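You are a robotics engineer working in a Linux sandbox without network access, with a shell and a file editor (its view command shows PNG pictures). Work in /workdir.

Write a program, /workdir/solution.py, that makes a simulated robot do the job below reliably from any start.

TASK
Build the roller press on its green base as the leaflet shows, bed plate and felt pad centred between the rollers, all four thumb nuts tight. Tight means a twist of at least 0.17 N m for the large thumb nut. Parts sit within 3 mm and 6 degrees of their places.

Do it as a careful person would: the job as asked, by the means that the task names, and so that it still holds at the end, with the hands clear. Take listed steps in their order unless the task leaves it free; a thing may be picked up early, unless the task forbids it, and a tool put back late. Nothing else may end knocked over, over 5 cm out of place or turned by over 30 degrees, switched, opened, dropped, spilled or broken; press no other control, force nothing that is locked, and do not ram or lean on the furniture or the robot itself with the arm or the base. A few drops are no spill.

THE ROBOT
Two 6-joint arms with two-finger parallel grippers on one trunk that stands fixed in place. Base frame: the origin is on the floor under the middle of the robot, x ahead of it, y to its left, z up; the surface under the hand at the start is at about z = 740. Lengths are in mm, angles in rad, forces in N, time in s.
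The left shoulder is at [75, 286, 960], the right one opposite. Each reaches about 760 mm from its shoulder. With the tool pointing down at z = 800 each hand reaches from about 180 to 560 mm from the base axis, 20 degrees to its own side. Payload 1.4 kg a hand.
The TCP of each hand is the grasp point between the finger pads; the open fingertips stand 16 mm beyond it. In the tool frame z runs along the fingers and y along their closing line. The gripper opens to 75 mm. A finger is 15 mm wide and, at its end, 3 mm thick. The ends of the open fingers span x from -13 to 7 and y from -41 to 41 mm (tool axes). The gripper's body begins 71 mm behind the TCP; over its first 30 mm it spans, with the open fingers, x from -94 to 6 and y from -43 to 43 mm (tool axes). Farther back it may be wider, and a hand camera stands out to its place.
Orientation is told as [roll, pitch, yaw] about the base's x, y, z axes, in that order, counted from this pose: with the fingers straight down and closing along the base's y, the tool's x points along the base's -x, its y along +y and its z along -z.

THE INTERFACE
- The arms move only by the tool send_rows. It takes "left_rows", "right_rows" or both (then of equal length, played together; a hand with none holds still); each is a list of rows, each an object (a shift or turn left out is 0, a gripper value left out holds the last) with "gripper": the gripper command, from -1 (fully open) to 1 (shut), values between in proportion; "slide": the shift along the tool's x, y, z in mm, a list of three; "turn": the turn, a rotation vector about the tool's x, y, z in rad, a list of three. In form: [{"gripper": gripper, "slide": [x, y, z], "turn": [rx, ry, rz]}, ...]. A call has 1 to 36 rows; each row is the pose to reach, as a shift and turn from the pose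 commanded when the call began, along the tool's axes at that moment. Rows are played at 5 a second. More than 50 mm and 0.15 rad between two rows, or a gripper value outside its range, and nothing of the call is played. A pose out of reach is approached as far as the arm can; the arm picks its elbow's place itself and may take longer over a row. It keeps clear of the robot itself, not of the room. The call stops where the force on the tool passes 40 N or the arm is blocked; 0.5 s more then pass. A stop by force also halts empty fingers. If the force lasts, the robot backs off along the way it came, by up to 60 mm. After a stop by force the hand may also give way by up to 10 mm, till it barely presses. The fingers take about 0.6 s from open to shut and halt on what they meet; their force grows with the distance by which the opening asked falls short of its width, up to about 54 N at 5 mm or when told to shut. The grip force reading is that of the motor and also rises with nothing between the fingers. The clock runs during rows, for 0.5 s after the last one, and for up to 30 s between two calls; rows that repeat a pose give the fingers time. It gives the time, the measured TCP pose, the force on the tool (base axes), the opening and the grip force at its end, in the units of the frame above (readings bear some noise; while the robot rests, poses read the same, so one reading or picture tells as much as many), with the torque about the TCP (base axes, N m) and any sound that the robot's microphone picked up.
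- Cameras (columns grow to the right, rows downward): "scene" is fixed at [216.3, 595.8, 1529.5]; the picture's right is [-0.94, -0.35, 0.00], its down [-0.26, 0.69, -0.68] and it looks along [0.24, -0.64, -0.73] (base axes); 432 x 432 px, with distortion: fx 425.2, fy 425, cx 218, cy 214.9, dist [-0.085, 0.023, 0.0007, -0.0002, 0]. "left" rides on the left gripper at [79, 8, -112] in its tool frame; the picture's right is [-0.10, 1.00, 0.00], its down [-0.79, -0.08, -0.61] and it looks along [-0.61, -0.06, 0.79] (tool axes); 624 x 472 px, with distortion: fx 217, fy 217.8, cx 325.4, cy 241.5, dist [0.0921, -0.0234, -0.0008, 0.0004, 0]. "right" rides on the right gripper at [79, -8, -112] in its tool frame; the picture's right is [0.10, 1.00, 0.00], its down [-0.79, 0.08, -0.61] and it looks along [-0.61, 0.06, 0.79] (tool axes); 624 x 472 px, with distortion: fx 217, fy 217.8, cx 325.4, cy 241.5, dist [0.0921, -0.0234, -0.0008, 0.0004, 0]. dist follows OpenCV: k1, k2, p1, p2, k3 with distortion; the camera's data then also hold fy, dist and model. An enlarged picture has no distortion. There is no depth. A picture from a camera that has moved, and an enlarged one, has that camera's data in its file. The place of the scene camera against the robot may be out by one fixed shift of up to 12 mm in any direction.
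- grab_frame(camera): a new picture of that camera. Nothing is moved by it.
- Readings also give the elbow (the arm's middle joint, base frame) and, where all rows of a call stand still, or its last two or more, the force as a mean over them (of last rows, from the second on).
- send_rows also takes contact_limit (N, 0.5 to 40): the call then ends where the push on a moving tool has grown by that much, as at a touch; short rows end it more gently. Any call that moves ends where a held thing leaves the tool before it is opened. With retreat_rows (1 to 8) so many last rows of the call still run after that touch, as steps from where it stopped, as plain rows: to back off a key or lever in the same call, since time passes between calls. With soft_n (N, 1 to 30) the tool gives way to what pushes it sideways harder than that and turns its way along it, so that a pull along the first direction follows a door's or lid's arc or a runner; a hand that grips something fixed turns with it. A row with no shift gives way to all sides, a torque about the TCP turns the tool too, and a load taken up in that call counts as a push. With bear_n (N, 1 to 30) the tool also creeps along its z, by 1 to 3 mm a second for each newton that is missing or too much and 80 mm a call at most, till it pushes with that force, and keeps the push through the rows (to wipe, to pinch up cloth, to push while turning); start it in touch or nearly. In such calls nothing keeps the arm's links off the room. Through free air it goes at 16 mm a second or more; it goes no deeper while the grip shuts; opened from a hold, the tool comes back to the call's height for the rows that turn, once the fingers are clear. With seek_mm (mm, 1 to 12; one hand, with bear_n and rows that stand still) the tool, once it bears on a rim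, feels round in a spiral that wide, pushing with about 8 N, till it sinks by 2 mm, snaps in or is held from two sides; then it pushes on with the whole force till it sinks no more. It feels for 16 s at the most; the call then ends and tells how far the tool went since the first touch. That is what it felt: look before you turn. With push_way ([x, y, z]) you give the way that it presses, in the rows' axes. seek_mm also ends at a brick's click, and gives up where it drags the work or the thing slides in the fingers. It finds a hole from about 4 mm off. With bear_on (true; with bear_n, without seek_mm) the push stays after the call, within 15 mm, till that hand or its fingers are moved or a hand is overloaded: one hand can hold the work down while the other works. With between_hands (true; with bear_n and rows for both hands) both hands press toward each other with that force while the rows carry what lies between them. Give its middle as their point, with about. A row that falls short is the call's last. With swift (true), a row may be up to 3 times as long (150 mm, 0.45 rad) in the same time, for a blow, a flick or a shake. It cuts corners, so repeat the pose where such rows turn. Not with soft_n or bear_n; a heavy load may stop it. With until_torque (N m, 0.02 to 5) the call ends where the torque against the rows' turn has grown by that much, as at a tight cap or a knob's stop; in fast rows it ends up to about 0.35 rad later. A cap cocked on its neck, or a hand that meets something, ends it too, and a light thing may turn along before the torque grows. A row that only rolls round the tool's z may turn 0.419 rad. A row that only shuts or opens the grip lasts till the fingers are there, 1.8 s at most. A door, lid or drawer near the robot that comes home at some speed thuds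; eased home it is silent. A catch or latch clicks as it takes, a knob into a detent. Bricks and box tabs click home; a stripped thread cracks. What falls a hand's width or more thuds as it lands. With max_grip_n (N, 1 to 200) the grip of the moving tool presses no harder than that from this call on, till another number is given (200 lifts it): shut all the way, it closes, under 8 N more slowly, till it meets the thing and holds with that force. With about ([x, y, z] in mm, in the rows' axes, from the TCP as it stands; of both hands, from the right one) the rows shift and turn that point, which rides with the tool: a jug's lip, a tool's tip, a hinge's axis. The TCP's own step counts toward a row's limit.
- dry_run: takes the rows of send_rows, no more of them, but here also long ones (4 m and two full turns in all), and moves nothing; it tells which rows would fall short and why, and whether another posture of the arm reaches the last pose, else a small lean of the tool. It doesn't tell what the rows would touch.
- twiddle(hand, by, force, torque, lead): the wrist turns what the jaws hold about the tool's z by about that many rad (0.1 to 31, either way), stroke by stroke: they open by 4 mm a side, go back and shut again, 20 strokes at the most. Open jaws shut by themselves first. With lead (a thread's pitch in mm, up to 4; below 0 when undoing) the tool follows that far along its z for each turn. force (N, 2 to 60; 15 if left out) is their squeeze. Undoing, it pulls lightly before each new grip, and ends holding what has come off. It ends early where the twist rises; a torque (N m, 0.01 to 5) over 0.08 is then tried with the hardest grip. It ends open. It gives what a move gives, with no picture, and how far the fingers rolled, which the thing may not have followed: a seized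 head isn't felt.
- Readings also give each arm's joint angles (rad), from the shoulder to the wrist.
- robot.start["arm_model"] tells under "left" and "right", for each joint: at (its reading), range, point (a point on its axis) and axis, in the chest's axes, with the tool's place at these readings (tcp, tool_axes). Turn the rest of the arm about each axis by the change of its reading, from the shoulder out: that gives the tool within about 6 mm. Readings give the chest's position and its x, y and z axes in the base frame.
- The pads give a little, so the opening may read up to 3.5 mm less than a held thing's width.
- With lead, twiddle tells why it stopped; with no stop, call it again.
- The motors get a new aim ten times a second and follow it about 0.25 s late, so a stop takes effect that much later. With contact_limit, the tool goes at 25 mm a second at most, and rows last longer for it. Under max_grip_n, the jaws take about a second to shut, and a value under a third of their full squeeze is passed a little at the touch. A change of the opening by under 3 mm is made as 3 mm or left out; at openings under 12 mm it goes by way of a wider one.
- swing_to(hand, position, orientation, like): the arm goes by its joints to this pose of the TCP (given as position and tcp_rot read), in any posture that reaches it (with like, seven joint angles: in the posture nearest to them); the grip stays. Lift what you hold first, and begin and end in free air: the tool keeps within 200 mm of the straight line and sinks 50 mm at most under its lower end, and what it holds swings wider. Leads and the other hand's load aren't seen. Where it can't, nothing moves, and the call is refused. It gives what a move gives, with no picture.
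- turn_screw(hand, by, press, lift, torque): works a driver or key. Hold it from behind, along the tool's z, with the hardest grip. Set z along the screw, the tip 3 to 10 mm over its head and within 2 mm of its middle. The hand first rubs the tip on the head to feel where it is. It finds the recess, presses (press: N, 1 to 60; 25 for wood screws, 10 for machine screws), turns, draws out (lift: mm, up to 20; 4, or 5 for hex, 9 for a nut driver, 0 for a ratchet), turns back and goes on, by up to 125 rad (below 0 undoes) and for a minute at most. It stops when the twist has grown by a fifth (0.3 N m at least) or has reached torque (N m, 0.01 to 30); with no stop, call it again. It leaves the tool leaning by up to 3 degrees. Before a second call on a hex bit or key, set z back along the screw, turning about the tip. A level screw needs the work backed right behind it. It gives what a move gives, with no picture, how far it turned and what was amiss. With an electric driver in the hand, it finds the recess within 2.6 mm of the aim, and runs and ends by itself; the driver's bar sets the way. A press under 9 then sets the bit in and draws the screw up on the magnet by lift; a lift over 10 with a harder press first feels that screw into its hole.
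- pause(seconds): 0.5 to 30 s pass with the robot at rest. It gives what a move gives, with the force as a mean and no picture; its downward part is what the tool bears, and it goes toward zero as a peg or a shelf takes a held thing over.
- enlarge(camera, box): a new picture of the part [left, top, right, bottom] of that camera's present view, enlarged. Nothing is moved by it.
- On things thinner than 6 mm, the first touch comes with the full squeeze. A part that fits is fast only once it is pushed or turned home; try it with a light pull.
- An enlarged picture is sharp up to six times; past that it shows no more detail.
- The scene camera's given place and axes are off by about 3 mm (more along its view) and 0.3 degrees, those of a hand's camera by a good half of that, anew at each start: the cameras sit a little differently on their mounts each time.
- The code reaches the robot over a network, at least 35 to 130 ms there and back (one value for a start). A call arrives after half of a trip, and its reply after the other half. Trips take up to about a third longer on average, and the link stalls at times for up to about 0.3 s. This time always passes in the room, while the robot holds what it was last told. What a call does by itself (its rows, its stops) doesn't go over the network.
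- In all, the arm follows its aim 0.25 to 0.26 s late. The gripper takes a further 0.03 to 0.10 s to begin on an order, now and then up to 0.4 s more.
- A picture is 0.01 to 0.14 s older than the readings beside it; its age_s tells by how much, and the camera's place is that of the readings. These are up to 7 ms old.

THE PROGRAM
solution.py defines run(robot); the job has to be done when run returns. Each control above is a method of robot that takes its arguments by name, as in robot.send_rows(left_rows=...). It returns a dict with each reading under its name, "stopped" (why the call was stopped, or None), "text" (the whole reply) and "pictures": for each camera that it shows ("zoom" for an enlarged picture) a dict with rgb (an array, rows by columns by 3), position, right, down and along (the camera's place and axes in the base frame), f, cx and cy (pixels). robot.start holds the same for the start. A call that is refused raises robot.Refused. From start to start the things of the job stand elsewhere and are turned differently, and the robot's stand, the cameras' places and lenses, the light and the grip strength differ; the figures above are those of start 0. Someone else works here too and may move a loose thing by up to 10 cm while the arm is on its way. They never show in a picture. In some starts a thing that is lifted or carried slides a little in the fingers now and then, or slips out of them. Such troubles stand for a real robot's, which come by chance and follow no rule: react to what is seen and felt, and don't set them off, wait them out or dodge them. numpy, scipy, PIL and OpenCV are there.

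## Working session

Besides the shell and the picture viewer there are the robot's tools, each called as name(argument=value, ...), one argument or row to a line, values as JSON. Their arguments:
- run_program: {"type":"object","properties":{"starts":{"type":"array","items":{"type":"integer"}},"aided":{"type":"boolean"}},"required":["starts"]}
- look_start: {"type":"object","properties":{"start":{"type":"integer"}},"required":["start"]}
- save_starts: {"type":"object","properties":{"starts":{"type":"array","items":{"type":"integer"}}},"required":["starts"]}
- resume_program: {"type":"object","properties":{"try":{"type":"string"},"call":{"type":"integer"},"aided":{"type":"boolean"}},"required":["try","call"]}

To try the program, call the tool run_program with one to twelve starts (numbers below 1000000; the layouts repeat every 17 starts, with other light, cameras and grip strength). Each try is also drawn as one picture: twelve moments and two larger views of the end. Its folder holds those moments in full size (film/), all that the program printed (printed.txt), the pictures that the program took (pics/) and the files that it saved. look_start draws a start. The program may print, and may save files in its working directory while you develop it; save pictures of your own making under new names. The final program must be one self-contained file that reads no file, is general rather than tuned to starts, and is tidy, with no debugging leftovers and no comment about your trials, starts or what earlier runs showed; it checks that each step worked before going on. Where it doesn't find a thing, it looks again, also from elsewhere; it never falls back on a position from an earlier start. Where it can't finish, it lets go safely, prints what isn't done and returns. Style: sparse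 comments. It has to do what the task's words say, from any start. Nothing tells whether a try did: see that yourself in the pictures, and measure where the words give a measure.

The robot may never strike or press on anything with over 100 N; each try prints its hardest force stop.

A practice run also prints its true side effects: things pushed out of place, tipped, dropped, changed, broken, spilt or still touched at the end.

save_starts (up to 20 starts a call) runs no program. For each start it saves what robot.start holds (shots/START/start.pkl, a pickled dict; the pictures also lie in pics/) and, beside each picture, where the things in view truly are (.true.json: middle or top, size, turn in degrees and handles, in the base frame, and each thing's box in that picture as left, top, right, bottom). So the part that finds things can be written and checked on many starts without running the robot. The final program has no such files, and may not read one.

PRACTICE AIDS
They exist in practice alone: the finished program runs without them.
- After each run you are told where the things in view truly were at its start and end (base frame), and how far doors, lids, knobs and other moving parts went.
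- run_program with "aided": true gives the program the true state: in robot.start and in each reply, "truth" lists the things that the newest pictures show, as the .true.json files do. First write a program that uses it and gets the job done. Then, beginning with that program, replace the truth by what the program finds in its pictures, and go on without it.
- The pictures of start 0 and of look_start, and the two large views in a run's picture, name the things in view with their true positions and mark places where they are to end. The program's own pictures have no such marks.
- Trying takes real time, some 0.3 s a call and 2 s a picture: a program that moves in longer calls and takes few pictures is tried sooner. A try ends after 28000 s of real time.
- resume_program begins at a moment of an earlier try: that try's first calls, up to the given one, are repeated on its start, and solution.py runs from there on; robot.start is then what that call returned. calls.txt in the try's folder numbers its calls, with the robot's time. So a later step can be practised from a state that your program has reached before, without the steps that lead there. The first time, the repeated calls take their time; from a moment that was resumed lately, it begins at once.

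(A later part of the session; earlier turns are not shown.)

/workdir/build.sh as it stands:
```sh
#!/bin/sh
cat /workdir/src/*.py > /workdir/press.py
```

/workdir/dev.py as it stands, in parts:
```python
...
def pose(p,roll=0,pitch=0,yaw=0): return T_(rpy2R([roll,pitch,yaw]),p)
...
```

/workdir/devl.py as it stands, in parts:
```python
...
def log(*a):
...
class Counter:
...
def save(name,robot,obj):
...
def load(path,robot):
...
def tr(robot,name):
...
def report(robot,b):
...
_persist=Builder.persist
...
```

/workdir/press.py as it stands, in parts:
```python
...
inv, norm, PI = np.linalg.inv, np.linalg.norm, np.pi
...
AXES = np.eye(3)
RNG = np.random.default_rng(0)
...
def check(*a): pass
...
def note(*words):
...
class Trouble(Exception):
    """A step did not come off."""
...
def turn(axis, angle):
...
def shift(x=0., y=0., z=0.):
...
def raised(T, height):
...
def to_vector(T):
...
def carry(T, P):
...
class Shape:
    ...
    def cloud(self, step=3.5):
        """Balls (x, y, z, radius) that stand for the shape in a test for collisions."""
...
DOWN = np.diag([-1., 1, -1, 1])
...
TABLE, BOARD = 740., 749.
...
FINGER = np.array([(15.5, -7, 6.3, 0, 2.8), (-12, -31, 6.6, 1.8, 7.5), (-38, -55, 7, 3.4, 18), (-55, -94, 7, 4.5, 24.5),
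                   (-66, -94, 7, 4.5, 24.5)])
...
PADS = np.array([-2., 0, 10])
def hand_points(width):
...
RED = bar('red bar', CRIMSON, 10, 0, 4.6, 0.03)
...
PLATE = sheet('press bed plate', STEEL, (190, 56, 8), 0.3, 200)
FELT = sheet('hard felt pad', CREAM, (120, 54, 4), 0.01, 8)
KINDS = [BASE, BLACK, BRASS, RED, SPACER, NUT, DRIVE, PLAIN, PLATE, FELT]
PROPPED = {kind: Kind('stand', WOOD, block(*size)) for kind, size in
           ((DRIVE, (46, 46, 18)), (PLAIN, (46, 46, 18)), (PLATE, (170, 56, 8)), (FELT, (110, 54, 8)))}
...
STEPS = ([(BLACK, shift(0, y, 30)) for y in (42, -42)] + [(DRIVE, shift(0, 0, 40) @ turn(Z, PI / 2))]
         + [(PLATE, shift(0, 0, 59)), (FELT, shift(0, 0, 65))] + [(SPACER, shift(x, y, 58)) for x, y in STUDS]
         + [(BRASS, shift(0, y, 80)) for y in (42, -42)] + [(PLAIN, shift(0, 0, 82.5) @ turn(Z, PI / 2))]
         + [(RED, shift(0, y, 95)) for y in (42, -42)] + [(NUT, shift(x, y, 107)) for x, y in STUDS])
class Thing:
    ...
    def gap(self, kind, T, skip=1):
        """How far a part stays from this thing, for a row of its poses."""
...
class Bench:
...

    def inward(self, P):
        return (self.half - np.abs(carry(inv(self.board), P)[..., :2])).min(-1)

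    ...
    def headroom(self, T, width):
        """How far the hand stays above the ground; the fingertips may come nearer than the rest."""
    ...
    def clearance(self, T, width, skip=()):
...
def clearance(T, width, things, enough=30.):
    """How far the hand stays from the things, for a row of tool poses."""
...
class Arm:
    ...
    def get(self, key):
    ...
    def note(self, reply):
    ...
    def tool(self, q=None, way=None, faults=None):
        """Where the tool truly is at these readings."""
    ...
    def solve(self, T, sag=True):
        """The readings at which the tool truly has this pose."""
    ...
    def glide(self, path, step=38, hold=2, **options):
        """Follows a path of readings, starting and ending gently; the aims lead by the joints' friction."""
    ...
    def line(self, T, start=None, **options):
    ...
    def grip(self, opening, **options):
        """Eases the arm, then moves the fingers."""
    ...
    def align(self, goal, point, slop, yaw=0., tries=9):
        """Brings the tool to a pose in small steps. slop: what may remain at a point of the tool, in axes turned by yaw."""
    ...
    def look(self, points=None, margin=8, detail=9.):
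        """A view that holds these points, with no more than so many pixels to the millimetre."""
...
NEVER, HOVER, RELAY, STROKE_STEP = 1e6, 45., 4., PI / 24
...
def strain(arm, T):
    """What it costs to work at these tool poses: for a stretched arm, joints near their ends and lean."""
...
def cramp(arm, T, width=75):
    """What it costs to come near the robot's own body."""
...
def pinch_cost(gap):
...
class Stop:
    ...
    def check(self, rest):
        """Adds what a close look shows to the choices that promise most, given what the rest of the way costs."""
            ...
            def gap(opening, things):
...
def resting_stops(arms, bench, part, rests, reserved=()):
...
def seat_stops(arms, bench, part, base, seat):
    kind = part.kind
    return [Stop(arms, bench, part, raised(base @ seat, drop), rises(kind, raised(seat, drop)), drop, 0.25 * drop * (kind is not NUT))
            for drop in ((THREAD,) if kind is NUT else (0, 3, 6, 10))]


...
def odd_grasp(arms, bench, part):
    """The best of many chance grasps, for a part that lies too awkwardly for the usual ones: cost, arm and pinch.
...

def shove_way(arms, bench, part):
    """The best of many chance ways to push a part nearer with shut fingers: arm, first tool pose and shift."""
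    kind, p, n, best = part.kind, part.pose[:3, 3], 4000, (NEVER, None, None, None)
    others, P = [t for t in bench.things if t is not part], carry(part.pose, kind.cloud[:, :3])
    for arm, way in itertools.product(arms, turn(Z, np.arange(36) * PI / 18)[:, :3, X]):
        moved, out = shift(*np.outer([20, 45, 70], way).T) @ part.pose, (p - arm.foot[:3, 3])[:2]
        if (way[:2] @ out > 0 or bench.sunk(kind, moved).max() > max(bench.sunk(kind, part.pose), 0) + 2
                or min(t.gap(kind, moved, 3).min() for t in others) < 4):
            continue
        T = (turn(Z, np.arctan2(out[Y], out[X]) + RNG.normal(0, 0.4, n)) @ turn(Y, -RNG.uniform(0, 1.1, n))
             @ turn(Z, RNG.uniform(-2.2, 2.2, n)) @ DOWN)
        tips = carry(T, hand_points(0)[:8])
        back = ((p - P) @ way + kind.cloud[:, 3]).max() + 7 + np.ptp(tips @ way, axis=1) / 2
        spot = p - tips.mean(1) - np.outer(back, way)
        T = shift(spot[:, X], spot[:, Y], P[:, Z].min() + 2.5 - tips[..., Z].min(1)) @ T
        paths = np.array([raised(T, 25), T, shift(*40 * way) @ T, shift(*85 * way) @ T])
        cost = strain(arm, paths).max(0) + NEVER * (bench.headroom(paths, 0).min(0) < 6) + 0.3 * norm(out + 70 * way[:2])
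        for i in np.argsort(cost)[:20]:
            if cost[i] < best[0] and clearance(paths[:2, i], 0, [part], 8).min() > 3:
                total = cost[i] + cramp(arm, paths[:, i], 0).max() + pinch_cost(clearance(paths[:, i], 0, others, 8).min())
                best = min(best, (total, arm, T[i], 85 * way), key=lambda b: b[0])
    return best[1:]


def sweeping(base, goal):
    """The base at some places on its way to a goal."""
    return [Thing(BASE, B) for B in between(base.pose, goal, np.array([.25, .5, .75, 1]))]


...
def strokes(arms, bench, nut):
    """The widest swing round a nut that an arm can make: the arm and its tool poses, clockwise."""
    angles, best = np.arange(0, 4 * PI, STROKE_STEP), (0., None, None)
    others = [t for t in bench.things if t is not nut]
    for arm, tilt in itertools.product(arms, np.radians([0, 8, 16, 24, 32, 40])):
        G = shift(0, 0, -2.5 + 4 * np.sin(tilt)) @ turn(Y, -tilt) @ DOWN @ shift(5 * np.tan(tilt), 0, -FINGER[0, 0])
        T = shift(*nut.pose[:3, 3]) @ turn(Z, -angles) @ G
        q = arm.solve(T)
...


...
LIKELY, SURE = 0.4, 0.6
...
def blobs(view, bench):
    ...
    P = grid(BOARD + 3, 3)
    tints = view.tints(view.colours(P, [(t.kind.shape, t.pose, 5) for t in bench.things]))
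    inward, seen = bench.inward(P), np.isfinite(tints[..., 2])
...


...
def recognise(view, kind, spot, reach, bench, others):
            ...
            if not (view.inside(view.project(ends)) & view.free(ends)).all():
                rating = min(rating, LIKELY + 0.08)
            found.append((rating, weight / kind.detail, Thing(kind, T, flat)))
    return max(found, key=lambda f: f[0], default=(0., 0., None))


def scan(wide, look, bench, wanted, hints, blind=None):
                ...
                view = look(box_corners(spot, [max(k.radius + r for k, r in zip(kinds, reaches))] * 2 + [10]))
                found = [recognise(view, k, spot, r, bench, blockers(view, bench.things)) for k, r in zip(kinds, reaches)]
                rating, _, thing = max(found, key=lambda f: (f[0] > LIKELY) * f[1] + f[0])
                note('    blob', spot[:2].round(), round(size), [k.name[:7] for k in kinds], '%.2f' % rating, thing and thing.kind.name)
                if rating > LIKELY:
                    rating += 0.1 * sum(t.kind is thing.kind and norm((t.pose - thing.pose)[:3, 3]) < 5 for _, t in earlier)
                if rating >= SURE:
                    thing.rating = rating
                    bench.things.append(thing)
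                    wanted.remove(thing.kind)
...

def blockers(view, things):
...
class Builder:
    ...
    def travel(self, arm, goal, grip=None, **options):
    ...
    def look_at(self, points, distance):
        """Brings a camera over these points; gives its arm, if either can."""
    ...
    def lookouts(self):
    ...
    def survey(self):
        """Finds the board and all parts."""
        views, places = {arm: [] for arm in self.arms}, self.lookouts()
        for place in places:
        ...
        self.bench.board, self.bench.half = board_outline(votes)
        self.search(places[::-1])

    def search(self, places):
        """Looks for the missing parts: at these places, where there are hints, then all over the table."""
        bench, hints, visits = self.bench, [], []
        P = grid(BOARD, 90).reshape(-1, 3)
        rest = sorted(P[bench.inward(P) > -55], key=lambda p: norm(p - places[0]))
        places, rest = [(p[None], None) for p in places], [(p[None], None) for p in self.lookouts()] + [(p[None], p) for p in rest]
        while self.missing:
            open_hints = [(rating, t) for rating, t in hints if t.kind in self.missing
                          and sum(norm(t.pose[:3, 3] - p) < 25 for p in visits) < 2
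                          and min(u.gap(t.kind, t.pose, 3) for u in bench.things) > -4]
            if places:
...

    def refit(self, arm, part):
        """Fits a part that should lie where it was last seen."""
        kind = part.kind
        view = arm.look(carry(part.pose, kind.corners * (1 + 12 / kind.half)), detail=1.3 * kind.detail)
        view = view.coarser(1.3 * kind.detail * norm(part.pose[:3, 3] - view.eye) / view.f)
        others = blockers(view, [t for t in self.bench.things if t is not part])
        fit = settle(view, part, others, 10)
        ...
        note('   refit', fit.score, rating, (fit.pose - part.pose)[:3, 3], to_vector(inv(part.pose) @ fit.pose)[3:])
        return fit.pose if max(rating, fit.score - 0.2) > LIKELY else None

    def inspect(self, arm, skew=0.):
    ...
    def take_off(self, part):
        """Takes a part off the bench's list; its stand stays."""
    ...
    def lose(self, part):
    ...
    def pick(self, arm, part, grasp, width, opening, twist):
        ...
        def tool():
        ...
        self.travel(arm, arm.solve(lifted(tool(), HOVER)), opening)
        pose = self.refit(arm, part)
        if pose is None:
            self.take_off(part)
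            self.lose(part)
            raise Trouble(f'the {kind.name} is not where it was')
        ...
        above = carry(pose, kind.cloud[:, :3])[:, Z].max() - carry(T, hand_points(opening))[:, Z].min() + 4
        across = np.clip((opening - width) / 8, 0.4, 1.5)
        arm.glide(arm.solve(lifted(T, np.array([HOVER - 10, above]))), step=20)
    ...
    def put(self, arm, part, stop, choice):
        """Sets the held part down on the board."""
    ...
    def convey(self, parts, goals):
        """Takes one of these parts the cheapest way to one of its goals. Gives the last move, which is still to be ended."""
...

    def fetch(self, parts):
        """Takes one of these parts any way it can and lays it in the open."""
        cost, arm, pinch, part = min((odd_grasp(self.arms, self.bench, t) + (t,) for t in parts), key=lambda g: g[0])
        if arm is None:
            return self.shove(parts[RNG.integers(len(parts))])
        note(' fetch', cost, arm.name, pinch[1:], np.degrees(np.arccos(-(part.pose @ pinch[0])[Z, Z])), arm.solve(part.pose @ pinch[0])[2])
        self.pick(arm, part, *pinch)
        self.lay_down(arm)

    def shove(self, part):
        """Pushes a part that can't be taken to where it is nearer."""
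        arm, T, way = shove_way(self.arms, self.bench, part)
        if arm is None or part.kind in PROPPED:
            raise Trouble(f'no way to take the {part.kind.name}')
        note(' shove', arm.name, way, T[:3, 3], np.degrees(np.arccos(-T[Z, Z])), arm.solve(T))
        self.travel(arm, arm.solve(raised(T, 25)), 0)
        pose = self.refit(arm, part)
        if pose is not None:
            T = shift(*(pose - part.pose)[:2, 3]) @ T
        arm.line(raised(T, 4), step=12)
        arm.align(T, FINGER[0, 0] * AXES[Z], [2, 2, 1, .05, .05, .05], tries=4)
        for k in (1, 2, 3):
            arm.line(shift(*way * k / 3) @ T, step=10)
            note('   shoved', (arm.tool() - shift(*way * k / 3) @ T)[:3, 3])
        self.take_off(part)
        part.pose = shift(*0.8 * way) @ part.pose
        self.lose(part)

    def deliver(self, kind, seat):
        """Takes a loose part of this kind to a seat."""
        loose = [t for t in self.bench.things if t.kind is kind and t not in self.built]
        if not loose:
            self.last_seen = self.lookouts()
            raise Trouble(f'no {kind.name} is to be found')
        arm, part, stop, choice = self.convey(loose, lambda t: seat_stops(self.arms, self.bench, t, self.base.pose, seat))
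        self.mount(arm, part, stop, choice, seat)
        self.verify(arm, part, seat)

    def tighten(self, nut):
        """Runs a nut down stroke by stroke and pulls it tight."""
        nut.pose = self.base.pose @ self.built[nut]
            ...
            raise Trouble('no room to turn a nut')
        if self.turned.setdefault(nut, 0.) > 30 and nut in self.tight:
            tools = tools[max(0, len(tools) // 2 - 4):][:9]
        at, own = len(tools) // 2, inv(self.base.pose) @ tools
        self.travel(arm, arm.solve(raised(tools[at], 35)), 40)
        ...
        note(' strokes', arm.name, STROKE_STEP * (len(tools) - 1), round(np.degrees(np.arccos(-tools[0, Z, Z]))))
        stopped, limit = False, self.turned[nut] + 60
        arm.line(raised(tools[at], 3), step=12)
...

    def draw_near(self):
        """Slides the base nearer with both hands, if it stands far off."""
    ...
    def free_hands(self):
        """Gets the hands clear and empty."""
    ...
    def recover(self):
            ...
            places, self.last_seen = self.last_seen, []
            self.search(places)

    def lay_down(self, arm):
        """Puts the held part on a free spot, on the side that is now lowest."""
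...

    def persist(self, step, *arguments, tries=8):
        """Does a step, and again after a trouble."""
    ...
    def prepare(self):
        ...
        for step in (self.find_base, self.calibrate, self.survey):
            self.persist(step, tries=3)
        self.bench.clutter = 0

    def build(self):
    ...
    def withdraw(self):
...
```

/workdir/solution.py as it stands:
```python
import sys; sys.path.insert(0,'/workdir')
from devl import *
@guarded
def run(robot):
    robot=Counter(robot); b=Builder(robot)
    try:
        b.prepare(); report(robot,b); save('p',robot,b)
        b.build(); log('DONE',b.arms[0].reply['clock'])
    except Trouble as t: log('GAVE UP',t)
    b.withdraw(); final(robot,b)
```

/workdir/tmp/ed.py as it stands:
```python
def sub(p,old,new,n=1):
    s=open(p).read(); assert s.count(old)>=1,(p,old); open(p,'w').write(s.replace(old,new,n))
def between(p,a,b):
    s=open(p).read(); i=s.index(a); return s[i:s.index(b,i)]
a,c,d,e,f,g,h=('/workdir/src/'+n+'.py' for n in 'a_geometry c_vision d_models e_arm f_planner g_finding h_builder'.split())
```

```bash
cd /workdir; python - <<'E'
exec(open('tmp/ed.py').read())
# nuts
sub(f,"G = shift(0, 0, -2.5 + 4 * np.sin(tilt))","G = shift(0, 0, -1.5 + 5 * np.sin(tilt))")
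sub(h,between(h,"        stopped, limit = False, self.turned[nut] + 60","    def draw_near"),'''        stopped, good, squeeze, trim, limit = nut in self.tight, 0, 40, 1., self.turned[nut] + 60
        arm.line(raised(tools[at], 5), step=12)
        while good < 2:
            if self.turned[nut] > limit:
                raise Trouble('a nut does not get tight')
            way = raised(tools, 5 * max(0, 1 - self.turned[nut] / 35))
            arm.glide(arm.solve(raised(way[max(at - 1, 0)::-1], trim)), step=110, swift=True, hold=1)
            # Fingertips that rub on the bar would feign a tight nut.
            low = (way[0] - arm.tool())[Z, 3]
            trim = np.clip(trim + 0.6 * low, -4, 9)
            if abs(low) > (1.5 if stopped else 3):
                arm.align(way[0], PADS, [3, 3, 1, .06, .06, .2], tries=4)
            arm.grip(0, max_grip_n=squeeze if stopped else 40)
            if abs(arm.width - 22.5) > 2.5:
                raise Trouble('the fingers missed a nut')
            if stopped:
                arm.glide(arm.solve(way[1:5]), step=25, hold=3)
                at, twist = 4, arm.get('torque')[Z]
                stopped, good, squeeze = twist > 0.2, (good + 1) * (twist > 0.3), 200 if twist < 0.34 else squeeze
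                note('    pull', low, (arm.tool() - tools[at])[:3, 3], arm.get('torque'), good, squeeze)
            else:
                arm.load = -0.25 * (self.turned[nut] < 3)
                stopped = arm.glide(arm.solve(way[1:]), step=90, swift=True, hold=1, until_torque=0.18)
                arm.load = 0.
                at = np.abs(to_vector(inv(tools) @ arm.tool())[:, 3:]).sum(1).argmin()
                note('    stroke', self.turned[nut] + STROKE_STEP * max(at, 2), low, (arm.tool() - tools[at])[:3, 3], arm.get('torque'))
            self.turned[nut] += STROKE_STEP * max(at, 2)
            arm.grip(40)
        arm.line(raised(arm.tool(), 40), step=16)
        check(self, arm, nut, 'tight')
        self.tight.add(nut)

''')
sub(h,'''        if self.turned.setdefault(nut, 0.) > 30 and nut in self.tight:
''','''        self.turned.setdefault(nut, 0.)
        if nut in self.tight:
''')
# dragging
sub(f,between(f,'def shove_way(','def sweeping('),'''def drag_way(arms, bench, part):
    """The best of many chance ways to drag a part nearer under the shut fingers: arm, first tool pose and shift."""
    kind, R, n, best = part.kind, part.pose[:3, :3], 3000, (NEVER, None, None, None)
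    others, sunk = [t for t in bench.things if t is not part], max(bench.sunk(kind, part.pose), 0)
    for arm, length, way in itertools.product(arms, (60, 100, 140), turn(Z, np.arange(72) * PI / 36)[:, :3, X]):
        moved, out = shift(*np.outer(np.linspace(10, length, 8), way).T) @ part.pose, (part.pose - arm.foot)[:2, 3]
        far = norm(out + length * way[:2])
        if (far > norm(out) - 10 or 0.3 * far > best[0] or bench.sunk(kind, moved).max() > sunk + 2
                or min(t.gap(kind, moved, 3).min() for t in others) < 4):
            continue
        lead = np.maximum(kind.half - 20, 0)
        spot = carry(part.pose, np.clip(14 * way @ R, -lead, lead)) + AXES[Z] / (np.abs(R[Z]) / kind.half).max()
        T = (turn(Z, np.arctan2(out[Y], out[X]) + RNG.normal(0, 0.4, n)) @ turn(Y, -RNG.uniform(0, 1.1, n))
             @ turn(Z, RNG.uniform(-2.2, 2.2, n)) @ DOWN)
        tips = carry(T, hand_points(0)[:8])
        lowest = tips[..., 2:] < tips[..., 2:].min(1, keepdims=True) + 1.5
        T = shift(*(spot - (tips * lowest).sum(1) / lowest.sum(1)).T) @ T
        paths = np.array([raised(T, 25), T, shift(*length / 2 * way) @ T, shift(*length * way) @ T])
        cost = strain(arm, paths).max(0) + pinch_cost(bench.headroom(paths, 0).min(0) - 5) + 0.3 * far
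        for i in np.argsort(cost)[:20]:
            if cost[i] < best[0] and clearance(raised(T[i:i + 1], 4), 0, [part], 8).min() > 1.5:
                total = cost[i] + cramp(arm, paths[:, i], 0).max() + pinch_cost(clearance(paths[:, i], 0, others, 8).min())
                best = min(best, (total, arm, T[i], length * way), key=lambda b: b[0])
    return best[1:]


''')
sub(h,between(h,"    def fetch(self, parts):","        arm, part, stop, choice = self.convey(loose"),'''    def fetch(self, parts):
        """Gets one of these parts out of an awkward place, or else a thing beside it out of the way."""
        part = parts[RNG.integers(len(parts))]
        arm = self.look_at(carry(part.pose, part.kind.corners), 120 + 100 * (1 + (part.kind in PROPPED)))
        if arm and self.refit(arm, part) > 4:
            return
        beside = [t for t in self.loose() if t.kind not in PROPPED and t not in parts and t.gap(part.kind, part.pose, 3) < 40]
        for group in (beside, parts) if part.kind in PROPPED else (parts, beside):
            cost, arm, pinch, thing = min((odd_grasp(self.arms, self.bench, t) + (t,) for t in group),
                                          key=lambda g: g[0], default=(NEVER, None, None, None))
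            if arm:
                note(' fetch', thing.kind.name, cost, arm.name, pinch[1:], np.degrees(np.arccos(-(thing.pose @ pinch[0])[Z, Z])))
                self.pick(arm, thing, *pinch)
                return self.lay_down(arm)
        self.drag(part)

    def drag(self, part):
        """Presses on a part that can't be taken and draws it nearer."""
        arm, T, way = drag_way(self.arms, self.bench, part)
        if arm:
            note(' drag', arm.name, way, T[:3, 3], np.degrees(np.arccos(-T[Z, Z])), arm.solve(T))
            self.travel(arm, arm.solve(raised(T, 25)), 30)
            T = inv(part.pose) @ T
            self.refit(arm, part)
            T = part.pose @ T
            arm.grip(0)
            arm.line(raised(T, 5), step=12)
            arm.align(raised(T, 4), FINGER[0, 0] * AXES[Z], [1.5, 1.5, 2, .05, .05, .05], tries=5)
            arm.load = -0.2 - part.kind.mass
            arm.line(T, step=12)
            note('   pressed', (arm.tool() - T)[:3, 3], arm.get('wrist_force'))
            arm.line(shift(*way) @ T, T, step=10)
            note('   dragged', (arm.tool() - shift(*way) @ T)[:3, 3], arm.get('wrist_force'))
            arm.load = 0.
            arm.line(raised(arm.tool(), 30), step=20)
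        self.take_off(part)
        part.pose = shift(*way) @ part.pose if arm else part.pose
        self.lose(part)

    def loose(self):
        return [t for t in self.bench.parts() if t is not self.base and t not in self.built]

    def deliver(self, kind, seat):
        """Takes a loose part of this kind to a seat."""
        if self.bench.clutter or all(t.kind is not kind for t in self.loose()):
            self.survey()
        loose = [t for t in self.loose() if t.kind is kind]
        if not loose:
            raise Trouble(f'no {kind.name} is to be found')
''')
sub(h,between(h,"    def refit(self, arm, part):","        kind = part.kind\n        view = arm.look(carry(part.pose, kind.corners * (1 + 12"),'''    def refit(self, arm, part):
        """Fits a part that should lie where it was last seen. Gives how far off it was."""
''')
sub(h,'''        return fit.pose if max(rating, fit.score - 0.2) > LIKELY else None
''','''        if max(rating, fit.score - 0.2) < LIKELY:
            self.take_off(part)
            self.lose(part)
            raise Trouble(f'the {kind.name} is not where it was')
        before, part.pose = part.pose, fit.pose
        return norm((part.pose - before)[:3, 3])
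''')
sub(h,between(h,"        pose = self.refit(arm, part)\n        if pose is None:","        across = np.clip((opening"),'''        self.refit(arm, part)
        T, tip = tool(), np.array([0, 0, 12.])
        above = carry(part.pose, kind.cloud[:, :3])[:, Z].max() - carry(T, hand_points(opening))[:, Z].min() + 4
''')
# stands and searching
sub(d,'''    def inward(self, P):''','''    def parts(self):
        """All things but the stands."""
        return [t for t in self.things if t.kind in KINDS]

    def add(self, part):
        """Lists a part that was found; it stands in for the stand that it lies on."""
        self.things = [t for t in self.things if t.kind is not PROPPED.get(part.kind) or norm((t.pose - part.pose)[:2, 3]) > 20]
        self.things.append(part)

    def inward(self, P):''')
sub(g,"[(t.kind.shape, t.pose, 5) for t in bench.things]","[(t.kind.shape, t.pose, 5) for t in bench.parts()]")
sub(g,"blockers(view, bench.things))","blockers(view, bench.parts()))")
sub(g,"bench.things.append(thing)","bench.add(thing)")
sub(g,"rating = min(rating, LIKELY + 0.08)","rating = min(rating, LIKELY + 0.01)")
sub(g,"                if rating > LIKELY:\n                    rating += 0.1","                if rating > LIKELY + 0.02:\n                    rating += 0.1")
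sub(g,'''            found.append((rating, weight''','''            if not flat:
                sight = view.eye - T[:3, 3]
                T = shift(*sight / sight[Z] * max(TABLE - carry(T, kind.cloud[:, :3])[:, Z].min() - 1, 0)) @ T
            found.append((rating, weight''')
sub(h,"for u in bench.things) > -4]","for u in bench.parts()) > -4]")
sub(h,"blockers(view, [t for t in self.bench.things if t is not part])","blockers(view, [t for t in self.bench.parts() if t is not part])")
sub(h,'''        """Finds the board and all parts."""
''','''        """Finds the board and all loose parts afresh."""
        self.bench.things = [t for t in self.bench.things if t not in self.loose()]
        self.missing, self.bench.clutter = [kind for kind, _ in STEPS[len(self.built):]], 90
''')
sub(h,'''        self.search(places[::-1])

    def search(self, places):
        """Looks for the missing parts: at these places, where there are hints, then all over the table."""
''','''        self.search(places[::-1])
        self.bench.clutter = 0

    def search(self, places, expected=False):
        """Looks for the missing parts: at these places, where there are hints, then all over the table."""
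''')
sub(h,"        places, rest = [(p[None], None) for p in places], [(p[None], None) for p in self.lookouts()] + [(p[None], p) for p in rest]\n",
"        rest = [(p[None], None) for p in self.lookouts()] + [(p[None], p) for p in rest]\n        places = [(p[None], p if expected else None) for p in places]\n")
sub(h,"            self.search(places)\n","            self.search(places, expected=True)\n")
sub(h,"            self.persist(step, tries=3)\n        self.bench.clutter = 0\n","            self.persist(step, tries=3)\n")
sub(h,"def persist(self, step, *arguments, tries=8):","def persist(self, step, *arguments, tries=10):")
E
./build.sh; cat > t9.py <<'E'
from t8 import *
b=load('runs/042_start14/s12c.ck',None)
t=[t for t in b.bench.things if t.kind is RED and t not in b.built and t.pose[X,3]>600][0]
for k in range(2):
    t0=time.process_time(); arm,T,way=drag_way(b.arms,b.bench,t); print(arm.name,way,np.degrees(np.arccos(-T[Z,Z])),arm.solve(T),carry(inv(t.pose)@T,[0,0,15.5]),time.process_time()-t0)
E
python t9.py; cat res.py
```

```text
right [ -12.202 -139.467    0.   ] 53.42472702929709 [ 0.346  1.251  1.072 -0.061 -0.308 -1.381] [-8.553  1.396  8.944] 1.3050267839999998
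right [ -12.202 -139.467    0.   ] 51.17291827975304 [ 0.347  1.259  1.028  0.016 -0.306 -1.452] [-8.409  1.644  8.63 ] 1.356993923
import sys; sys.path.insert(0,'/workdir')
from devl import *
@guarded
def run(robot):
    robot=Counter(robot); b=load('/workdir/runs/CK',robot)
    b.build(); log('DONE',b.arms[0].reply['clock'])
```

```bash
cd /workdir; cat > x1.py <<'E'
import sys; sys.path.insert(0,'/workdir')
from devl import *
def relocate(b,kind,far=600):
    c=[t for t in b.loose() if t.kind is kind and t.pose[X,3]>far]
    if c: b.put(*b.convey(c[:1],lambda t: resting_stops(b.arms,b.bench,t,t.kind.rests[:1])))
@guarded
def run(robot):
    robot=Counter(robot); b=Builder(robot)
    b.prepare(); report(robot,b); save('p',robot,b)
    for kind,far in ((RED,610),(PLATE,600),(FELT,520),(PLATE,0),(FELT,0)):
        if kind is not RED and max(t.pose[X,3] for t in b.loose() if t.kind is RED)>0 and not any(t.kind is PLATE and t.pose[Y,3]<-200 for t in b.loose()) and not hasattr(b,'go'): continue
        if kind is not RED: b.go=1
        def step(k): relocate(b,k,far)
        try: _p=Builder.persist; import devl; devl._persist(b,step,kind,tries=5)
        except Trouble as t: log('GAVE UP',t); b.free_hands()
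        log('NOW',[(t.pose[:3,3].round()) for t in b.loose() if t.kind is kind],tr(robot,kind.name))
    b.withdraw()
E
cp x1.py solution.py
```

```text
(no output)
```

run_program(
  starts=[14,15,13,0,2],
  aided=true,
)

```text
start 14: the program ran to its end; ended at 420 s after 201 calls; force stops 0; side effects: none; picture: runs/043_start14/film.png
truly, at the start (base frame, mm): green press base middle [555.0, 140.0, 808.0], turned -90.0 degrees; black saddle middle [342.0, 219.0, 764.0], turned 164.0 degrees; brass saddle middle [341.0, 454.0, 756.0], turned 109.0 degrees; red bar middle [698.0, -46.0, 745.0], turned -93.0 degrees; black saddle middle [339.0, 385.0, 763.0], turned -14.0 degrees; brass saddle middle [435.0, 467.0, 759.0], turned -99.0 degrees; red bar middle [389.0, -57.0, 754.0], turned 27.0 degrees; drive roller middle [570.0, 326.0, 773.0], turned -90.0 degrees; press bed plate middle [620.0, -125.0, 761.0], turned -90.0 degrees; hard felt pad middle [528.0, -100.0, 759.0], turned -90.0 degrees; plain steel roller middle [570.0, 419.0, 773.0], turned -90.0 degrees; white spacer middle [373.0, -256.0, 761.0], turned -174.0 degrees; white spacer middle [425.0, -183.0, 761.0], turned -152.0 degrees; white spacer middle [524.0, -185.0, 761.0], turned 163.0 degrees; white spacer middle [681.0, -136.0, 752.0], turned 161.0 degrees; large thumb nut middle [425.0, 240.0, 756.0], turned 59.0 degrees
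truly, at the end (base frame, mm): green press base middle [555.0, 140.0, 808.0], turned -90.0 degrees; black saddle middle [342.0, 219.0, 764.0], turned 164.0 degrees; brass saddle middle [341.0, 454.0, 756.0], turned 109.0 degrees; red bar middle [695.0, -211.0, 745.0], turned -113.0 degrees; black saddle middle [339.0, 385.0, 763.0], turned -14.0 degrees; brass saddle middle [435.0, 467.0, 759.0], turned -99.0 degrees; red bar middle [389.0, -57.0, 754.0], turned 27.0 degrees; drive roller middle [570.0, 326.0, 773.0], turned -90.0 degrees; press bed plate middle [620.0, -125.0, 761.0], turned -90.0 degrees; hard felt pad middle [528.0, -100.0, 759.0], turned -90.0 degrees; plain steel roller middle [570.0, 419.0, 773.0], turned -90.0 degrees; white spacer middle [373.0, -256.0, 761.0], turned -174.0 degrees; white spacer middle [425.0, -183.0, 761.0], turned -152.0 degrees; white spacer middle [524.0, -185.0, 761.0], turned 163.0 degrees; white spacer middle [444.0, -108.0, 761.0], turned 160.0 degrees; large thumb nut middle [425.0, 240.0, 756.0], turned 59.0 degrees

start 15: the program ran to its end; ended at 404 s after 216 calls; force stops 0; side effects: none; picture: runs/043_start15/film.png
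truly, at the start (base frame, mm): green press base middle [508.0, 107.0, 808.0], turned 99.0 degrees; black saddle middle [287.0, 313.0, 763.0], turned 175.0 degrees; brass saddle middle [317.0, 415.0, 759.0], turned 20.0 degrees; red bar middle [350.0, -151.0, 754.0], turned 119.0 degrees; black saddle middle [262.0, 211.0, 747.0], turned -108.0 degrees; brass saddle middle [378.0, 374.0, 759.0], turned 176.0 degrees; red bar middle [630.0, 55.0, 751.0], turned 74.0 degrees; drive roller middle [520.0, 276.0, 773.0], turned -90.0 degrees; press bed plate middle [570.0, -175.0, 761.0], turned -90.0 degrees; hard felt pad middle [478.0, -150.0, 759.0], turned -90.0 degrees; plain steel roller middle [520.0, 369.0, 773.0], turned -90.0 degrees; white spacer middle [386.0, -303.0, 761.0], turned -144.0 degrees; white spacer middle [494.0, -233.0, 761.0], turned 9.0 degrees; white spacer middle [516.0, -298.0, 761.0], turned 105.0 degrees; white spacer middle [458.0, -259.0, 761.0], turned 14.0 degrees; large thumb nut middle [355.0, 177.0, 756.0], turned -90.0 degrees
truly, at the end (base frame, mm): green press base middle [508.0, 107.0, 808.0], turned 99.0 degrees; black saddle middle [287.0, 313.0, 763.0], turned 175.0 degrees; brass saddle middle [317.0, 415.0, 759.0], turned 20.0 degrees; red bar middle [350.0, -151.0, 754.0], turned 119.0 degrees; black saddle middle [262.0, 211.0, 747.0], turned -108.0 degrees; brass saddle middle [378.0, 374.0, 759.0], turned 176.0 degrees; red bar middle [686.0, 88.0, 745.0], turned 56.0 degrees; drive roller middle [520.0, 276.0, 773.0], turned -90.0 degrees; press bed plate middle [570.0, -175.0, 761.0], turned -90.0 degrees; hard felt pad middle [478.0, -150.0, 759.0], turned -90.0 degrees; plain steel roller middle [520.0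, 369.0, 773.0], turned -90.0 degrees; white spacer middle [386.0, -303.0, 761.0], turned -144.0 degrees; white spacer middle [494.0, -233.0, 761.0], turned 9.0 degrees; white spacer middle [516.0, -298.0, 761.0], turned 105.0 degrees; white spacer middle [458.0, -259.0, 761.0], turned 14.0 degrees; large thumb nut middle [355.0, 177.0, 756.0], turned -90.0 degrees

start 13: the program ran to its end; ended at 341 s after 176 calls; force stops 0; side effects: none; picture: runs/043_start13/film.png
truly, at the start (base frame, mm): green press base middle [492.0, 133.0, 808.0], turned 111.0 degrees; black saddle middle [270.0, 325.0, 747.0], turned 82.0 degrees; brass saddle middle [305.0, 478.0, 759.0], turned 115.0 degrees; red bar middle [351.0, -3.0, 754.0], turned 142.0 degrees; black saddle middle [397.0, 320.0, 765.0], turned -90.0 degrees; brass saddle middle [413.0, 489.0, 759.0], turned 176.0 degrees; red bar middle [647.0, -38.0, 745.0], turned -96.0 degrees; drive roller middle [520.0, 326.0, 773.0], turned -90.0 degrees; press bed plate middle [570.0, -125.0, 761.0], turned -90.0 degrees; hard felt pad middle [478.0, -100.0, 759.0], turned -90.0 degrees; plain steel roller middle [520.0, 419.0, 773.0], turned -90.0 degrees; white spacer middle [322.0, -121.0, 761.0], turned 165.0 degrees; white spacer middle [388.0, -271.0, 752.0], turned 32.0 degrees; white spacer middle [637.0, -171.0, 752.0], turned 109.0 degrees; white spacer middle [449.0, -251.0, 761.0], turned 9.0 degrees; large thumb nut middle [355.0, 227.0, 756.0], turned -90.0 degrees
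truly, at the end (base frame, mm): green press base middle [492.0, 133.0, 808.0], turned 111.0 degrees; black saddle middle [270.0, 325.0, 747.0], turned 82.0 degrees; brass saddle middle [305.0, 478.0, 759.0], turned 115.0 degrees; red bar middle [351.0, -3.0, 754.0], turned 142.0 degrees; black saddle middle [397.0, 320.0, 765.0], turned -90.0 degrees; brass saddle middle [413.0, 489.0, 759.0], turned 176.0 degrees; red bar middle [369.0, -183.0, 754.0], turned -130.0 degrees; drive roller middle [520.0, 326.0, 773.0], turned -90.0 degrees; press bed plate middle [570.0, -125.0, 761.0], turned -90.0 degrees; hard felt pad middle [478.0, -100.0, 759.0], turned -90.0 degrees; plain steel roller middle [520.0, 419.0, 773.0], turned -90.0 degrees; white spacer middle [322.0, -121.0, 761.0], turned 165.0 degrees; white spacer middle [388.0, -271.0, 752.0], turned 32.0 degrees; white spacer middle [637.0, -171.0, 752.0], turned 109.0 degrees; white spacer middle [449.0, -251.0, 761.0], turned 9.0 degrees; large thumb nut middle [355.0, 227.0, 756.0], turned -90.0 degrees

start 0: the program ran to its end; ended at 681 s after 377 calls; force stops 0; side effects: none; picture: runs/043_start0/film.png
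truly, at the start (base frame, mm): green press base middle [555.0, -10.0, 808.0], turned -90.0 degrees; black saddle middle [328.0, 44.0, 747.0], turned 87.0 degrees; brass saddle middle [395.0, 280.0, 759.0], turned -90.0 degrees; red bar middle [395.0, -190.0, 754.0], turned -90.0 degrees; black saddle middle [334.0, 269.0, 762.0], turned 20.0 degrees; brass saddle middle [426.0, 285.0, 759.0], turned -90.0 degrees; red bar middle [465.0, -168.0, 754.0], turned 89.0 degrees; drive roller middle [570.0, 176.0, 773.0], turned -90.0 degrees; press bed plate middle [620.0, -275.0, 761.0], turned -90.0 degrees; hard felt pad middle [528.0, -250.0, 759.0], turned -90.0 degrees; plain steel roller middle [570.0, 269.0, 773.0], turned -90.0 degrees; white spacer middle [499.0, -386.0, 761.0], turned 40.0 degrees; white spacer middle [441.0, -418.0, 752.0], turned -41.0 degrees; white spacer middle [467.0, -379.0, 761.0], turned 165.0 degrees; white spacer middle [681.0, -317.0, 752.0], turned -172.0 degrees; large thumb nut middle [404.0, 88.0, 756.0], turned 170.0 degrees
truly, at the end (base frame, mm): green press base middle [555.0, -10.0, 808.0], turned -90.0 degrees; black saddle middle [328.0, 44.0, 747.0], turned 87.0 degrees; brass saddle middle [395.0, 280.0, 759.0], turned -90.0 degrees; red bar middle [395.0, -190.0, 754.0], turned -90.0 degrees; black saddle middle [334.0, 269.0, 762.0], turned 20.0 degrees; brass saddle middle [426.0, 285.0, 759.0], turned -90.0 degrees; red bar middle [473.0, -69.0, 754.0], turned -93.0 degrees; drive roller middle [570.0, 176.0, 773.0], turned -90.0 degrees; press bed plate middle [412.0, -350.0, 753.0], turned -104.0 degrees; hard felt pad middle [502.0, -203.0, 758.0], turned 123.0 degrees; plain steel roller middle [570.0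, 269.0, 773.0], turned -90.0 degrees; white spacer middle [499.0, -386.0, 761.0], turned 40.0 degrees; white spacer middle [356.0, -80.0, 761.0], turned -161.0 degrees; white spacer middle [370.0, -126.0, 761.0], turned -166.0 degrees; large thumb nut middle [404.0, 88.0, 756.0], turned 170.0 degrees; large thumb nut middle [405.0, 19.0, 756.0], turned -90.0 degrees

start 2: the program ran to its end; ended at 670 s after 374 calls; force stops 0; side effects: none; picture: runs/043_start2/film.png
truly, at the start (base frame, mm): green press base middle [555.0, 40.0, 808.0], turned -90.0 degrees; black saddle middle [406.0, 216.0, 765.0], turned -177.0 degrees; brass saddle middle [357.0, 375.0, 759.0], turned 33.0 degrees; red bar middle [395.0, -140.0, 754.0], turned -90.0 degrees; black saddle middle [365.0, 115.0, 765.0], turned -86.0 degrees; brass saddle middle [457.0, 393.0, 759.0], turned -9.0 degrees; red bar middle [461.0, -164.0, 754.0], turned -60.0 degrees; drive roller middle [570.0, 226.0, 773.0], turned -90.0 degrees; press bed plate middle [620.0, -225.0, 761.0], turned -90.0 degrees; hard felt pad middle [528.0, -200.0, 759.0], turned -90.0 degrees; plain steel roller middle [570.0, 319.0, 773.0], turned -90.0 degrees; white spacer middle [427.0, -241.0, 761.0], turned -157.0 degrees; white spacer middle [460.0, -244.0, 761.0], turned -101.0 degrees; white spacer middle [693.0, -292.0, 752.0], turned 36.0 degrees; white spacer middle [518.0, -290.0, 761.0], turned -45.0 degrees; large thumb nut middle [405.0, 127.0, 756.0], turned -90.0 degrees
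truly, at the end (base frame, mm): green press base middle [555.0, 40.0, 808.0], turned -90.0 degrees; black saddle middle [447.0, 183.0, 765.0], turned -147.0 degrees; brass saddle middle [357.0, 375.0, 759.0], turned 33.0 degrees; red bar middle [395.0, -140.0, 754.0], turned -90.0 degrees; black saddle middle [363.0, 86.0, 765.0], turned -65.0 degrees; brass saddle middle [366.0, 256.0, 756.0], turned 44.0 degrees; red bar middle [370.0, -256.0, 754.0], turned -30.0 degrees; drive roller middle [570.0, 226.0, 773.0], turned -90.0 degrees; press bed plate middle [360.0, 182.0, 753.0], turned -137.0 degrees; hard felt pad middle [371.0, -250.0, 766.0], turned -66.0 degrees; plain steel roller middle [570.0, 319.0, 773.0], turned -90.0 degrees; white spacer middle [359.0, -351.0, 761.0], turned -155.0 degrees; white spacer middle [354.0, -281.0, 761.0], turned -162.0 degrees; white spacer middle [376.0, -306.0, 761.0], turned 27.0 degrees; white spacer middle [468.0, -323.0, 761.0], turned -41.0 degrees; large thumb nut middle [405.0, 127.0, 756.0], turned -90.0 degrees
```

```bash
cd /workdir; for s in 14 15 13; do ./lg 043_start$s 3 | awk '/STEP step/{p=1} p' | grep -v "look\|blob\|swing" | cut -c1-170; echo; done
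```

```text
STEP step red bar 246.2
 plan 1000000.0 [702.6 -38.2 744.1] 
   refit 0.98 0.95 [-2.2 1.6 -0.6] [-0.005 -0.008 0.008]
 drag right [17.4 -98.5 0] [689.9 -52 762.1] 53.03 [0.4 1.3 1.1 -0.1 -0.2 -1.2]
   refit 0.94 0.86 [1.1 1.7 0.3] [0.012 -0.003 0.003]
   pressed [0.8 -0.3 0.6] [-7.4, -3.1, 4.0]
   dragged [-1 9.8 -2.7] [5.4, 2.2, -0.5]
 TROUBLE the red bar lay awkwardly
STEP step red bar 278.0
 plan 1000000.0 [708.9 -107.7 744.5] 
   refit 0.99 0.96 [-1 0.2 0.1] [-0.005 0.005 0.001]
 fetch red bar 13.76 right (np.float64(14.0), np.float64(74.28920543925061), ([0.017, 0.026, -1])) 44.46
   refit 0.92 0.82 [2.9 2.6 -0.8] [-0.002 -0.01 0.013]
   gripped 0.0 42.3 [-4.7 0.1 -1.4] [0.008 -0.005 -0.008]
 TROUBLE the fingers missed the red bar
STEP step red bar 309.5
 plan 1000000.0 [741.9 -96.9 743.9] 
   refit 0.94 0.81 [-0 -0.1 -0.4] [0.002 -0.014 0.006]
 fetch white spacer 3.44 right (np.float64(15.0), np.float64(26.0), ([0., 0., 0])) 44.36
   refit 0.2 0.03 [8.4 -4.5 0] [0.001 0.002 -0.001]
 TROUBLE the white spacer is not where it was
STEP step red bar 328.7
 plan 1000000.0 [741.9 -97 743.4] 
   refit 0.81 0.91 [-0.8 0.3 0.2] [-0.001 0 -0.004]
 fetch white spacer 3.68 right (np.float64(15.0), np.float64(26.0), ([0., 0., 0])) 50.91
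   refit 0.86 0.69 [-0.6 0.2 0.8] [-0 -0 -0.014]
   gripped 13.4 56.6 [-1.1 0.3 0.4] [0.022 0.013 -0.009]
   held 0.86 [-0.145 0.037 0.113] [-0.003 0.007 -0] 13.4
 TROUBLE the red bar lay awkwardly
STEP step red bar 370.0
 plan 1000000.0 [741.1 -96.8 743.6] 
   refit 0.94 0.87 [0.9 -0.4 -0.6] [-0.003 -0.002 0.005]
 drag right [-47.9 -131.6 0] [726.8 -112.1 761.3] 51.24 [0.2 1.3 0.8 0.1 -0.3 -1.4]
   refit 0.87 0.85 [-0.2 1.4 0.9] [-0.005 0.004 -0.009]
   pressed [0.6 -0.1 1.4] [-2.4, -0.3, 3.7]
   dragged [1.9 9.6 -0.5] [5.9, 1.2, -0.8]
 TROUBLE the red bar lay awkwardly
GAVE UP the red bar lay awkwardly
NOW [([393., -53., 754])] [([695.0, -211.0, 745.0], -113.0, 0), ([389.0, -57.0, 754.0], 27.0, 0)]
USED 115 s 322 MB

STEP step red bar 247.4
 plan 1000000.0 [625.8 64.1 749.7] 
   refit 0.86 0.62 [0.9 -2.5 -6] [-0.022 0.008 -0.007]
 TROUBLE the red bar lay awkwardly
STEP step red bar 255.8
 plan 1000000.0 [626.8 61.6 743.8] 
   refit 0.91 0.76 [-0.5 1.2 4.3] [-0.003 -0.06 0.034]
 TROUBLE the red bar lay awkwardly
STEP step red bar 264.4
 plan 1000000.0 [626.3 62.9 748.1] 
   refit 0.94 0.84 [-0.1 -0.1 0.8] [0.029 0.084 -0.049]
 fetch red bar 8.76 right (np.float64(14.0), np.float64(55.8058641646201), ([0 , 0 , -0.8])) 49.91
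   refit 0.9 0.88 [0.7 4.5 0.4] [0.002 -0.03 0.03]
   gripped 0.0 39.5 [-3.7 -0.8 -0.5] [0.001 -0.007 0]
 TROUBLE the fingers missed the red bar
STEP step red bar 292.0
 plan 1000000.0 [662.4 72.1 744.1] 
   refit 0.77 0.63 [0.6 -0.9 -0] [0.008 0.001 -0.002]
 drag left [12.2 139.5 0] [662.8 78.5 764.5] 40.11 [-0.3 1.2 1.1 0.1 0.2 -1.8]
   refit 0.89 0.81 [0.3 0.3 -0.5] [0.003 -0.009 0.004]
   pressed [-2.7 0.4 -0.5] [0.5, 0.0, 4.1]
   dragged [-9.3 -6.2 -9.8] [-7.7, -0.7, 2.7]
 TROUBLE the red bar lay awkwardly
STEP step red bar 340.2
 plan 1000000.0 [665.1 94.3 744.8] 
   refit 0.92 0.85 [-0.8 -1 -0.9] [-0.004 -0.001 -0.001]
 fetch red bar 15.82 left (np.float64(14.0), np.float64(74.28920543925061), ([0.051, 0.024, -1])) 40.33
   refit 0.87 0.76 [2.5 1.2 -1] [-0.01 -0.005 0.005]
   gripped 0.0 39.1 [-3.3 -0.8 -2.8] [0.017 -0.007 -0.005]
 TROUBLE the fingers missed the red bar
GAVE UP the fingers missed the red bar
NOW [([348., -146., 753])] [([350.0, -151.0, 754.0], 119.0, 0), ([686.0, 88.0, 745.0], 56.0, 0)]
USED 91 s 310 MB

STEP step red bar 292.1
 plan 1000000.0 [644 -31.2 743.6] 
   refit 0.98 0.93 [-0.7 1 -0.5] [0.005 -0.008 0.004]
 fetch red bar 9.85 right (np.float64(14.0), np.float64(44.382079803373045), ([0 , 0 , -0.6])) 41.59
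   refit 0.96 0.89 [1.6 1.5 -0.9] [-0.001 -0.007 0.009]
   gripped 12.9 52.3 [0 0.6 -1.1] [-0.001 0.004 0]
   held 0.9 [2.4 -0 3.2] [-0 0.007 -0.004] 12.9
 TROUBLE the red bar lay awkwardly
STEP step red bar 325.8
NOW [([347., -1., 753]), ([368., -179., 754])] [([351.0, -3.0, 754.0], 142.0, 0), ([369.0, -183.0, 754.0], -130.0, 0)]
USED 105 s 320 MB
```

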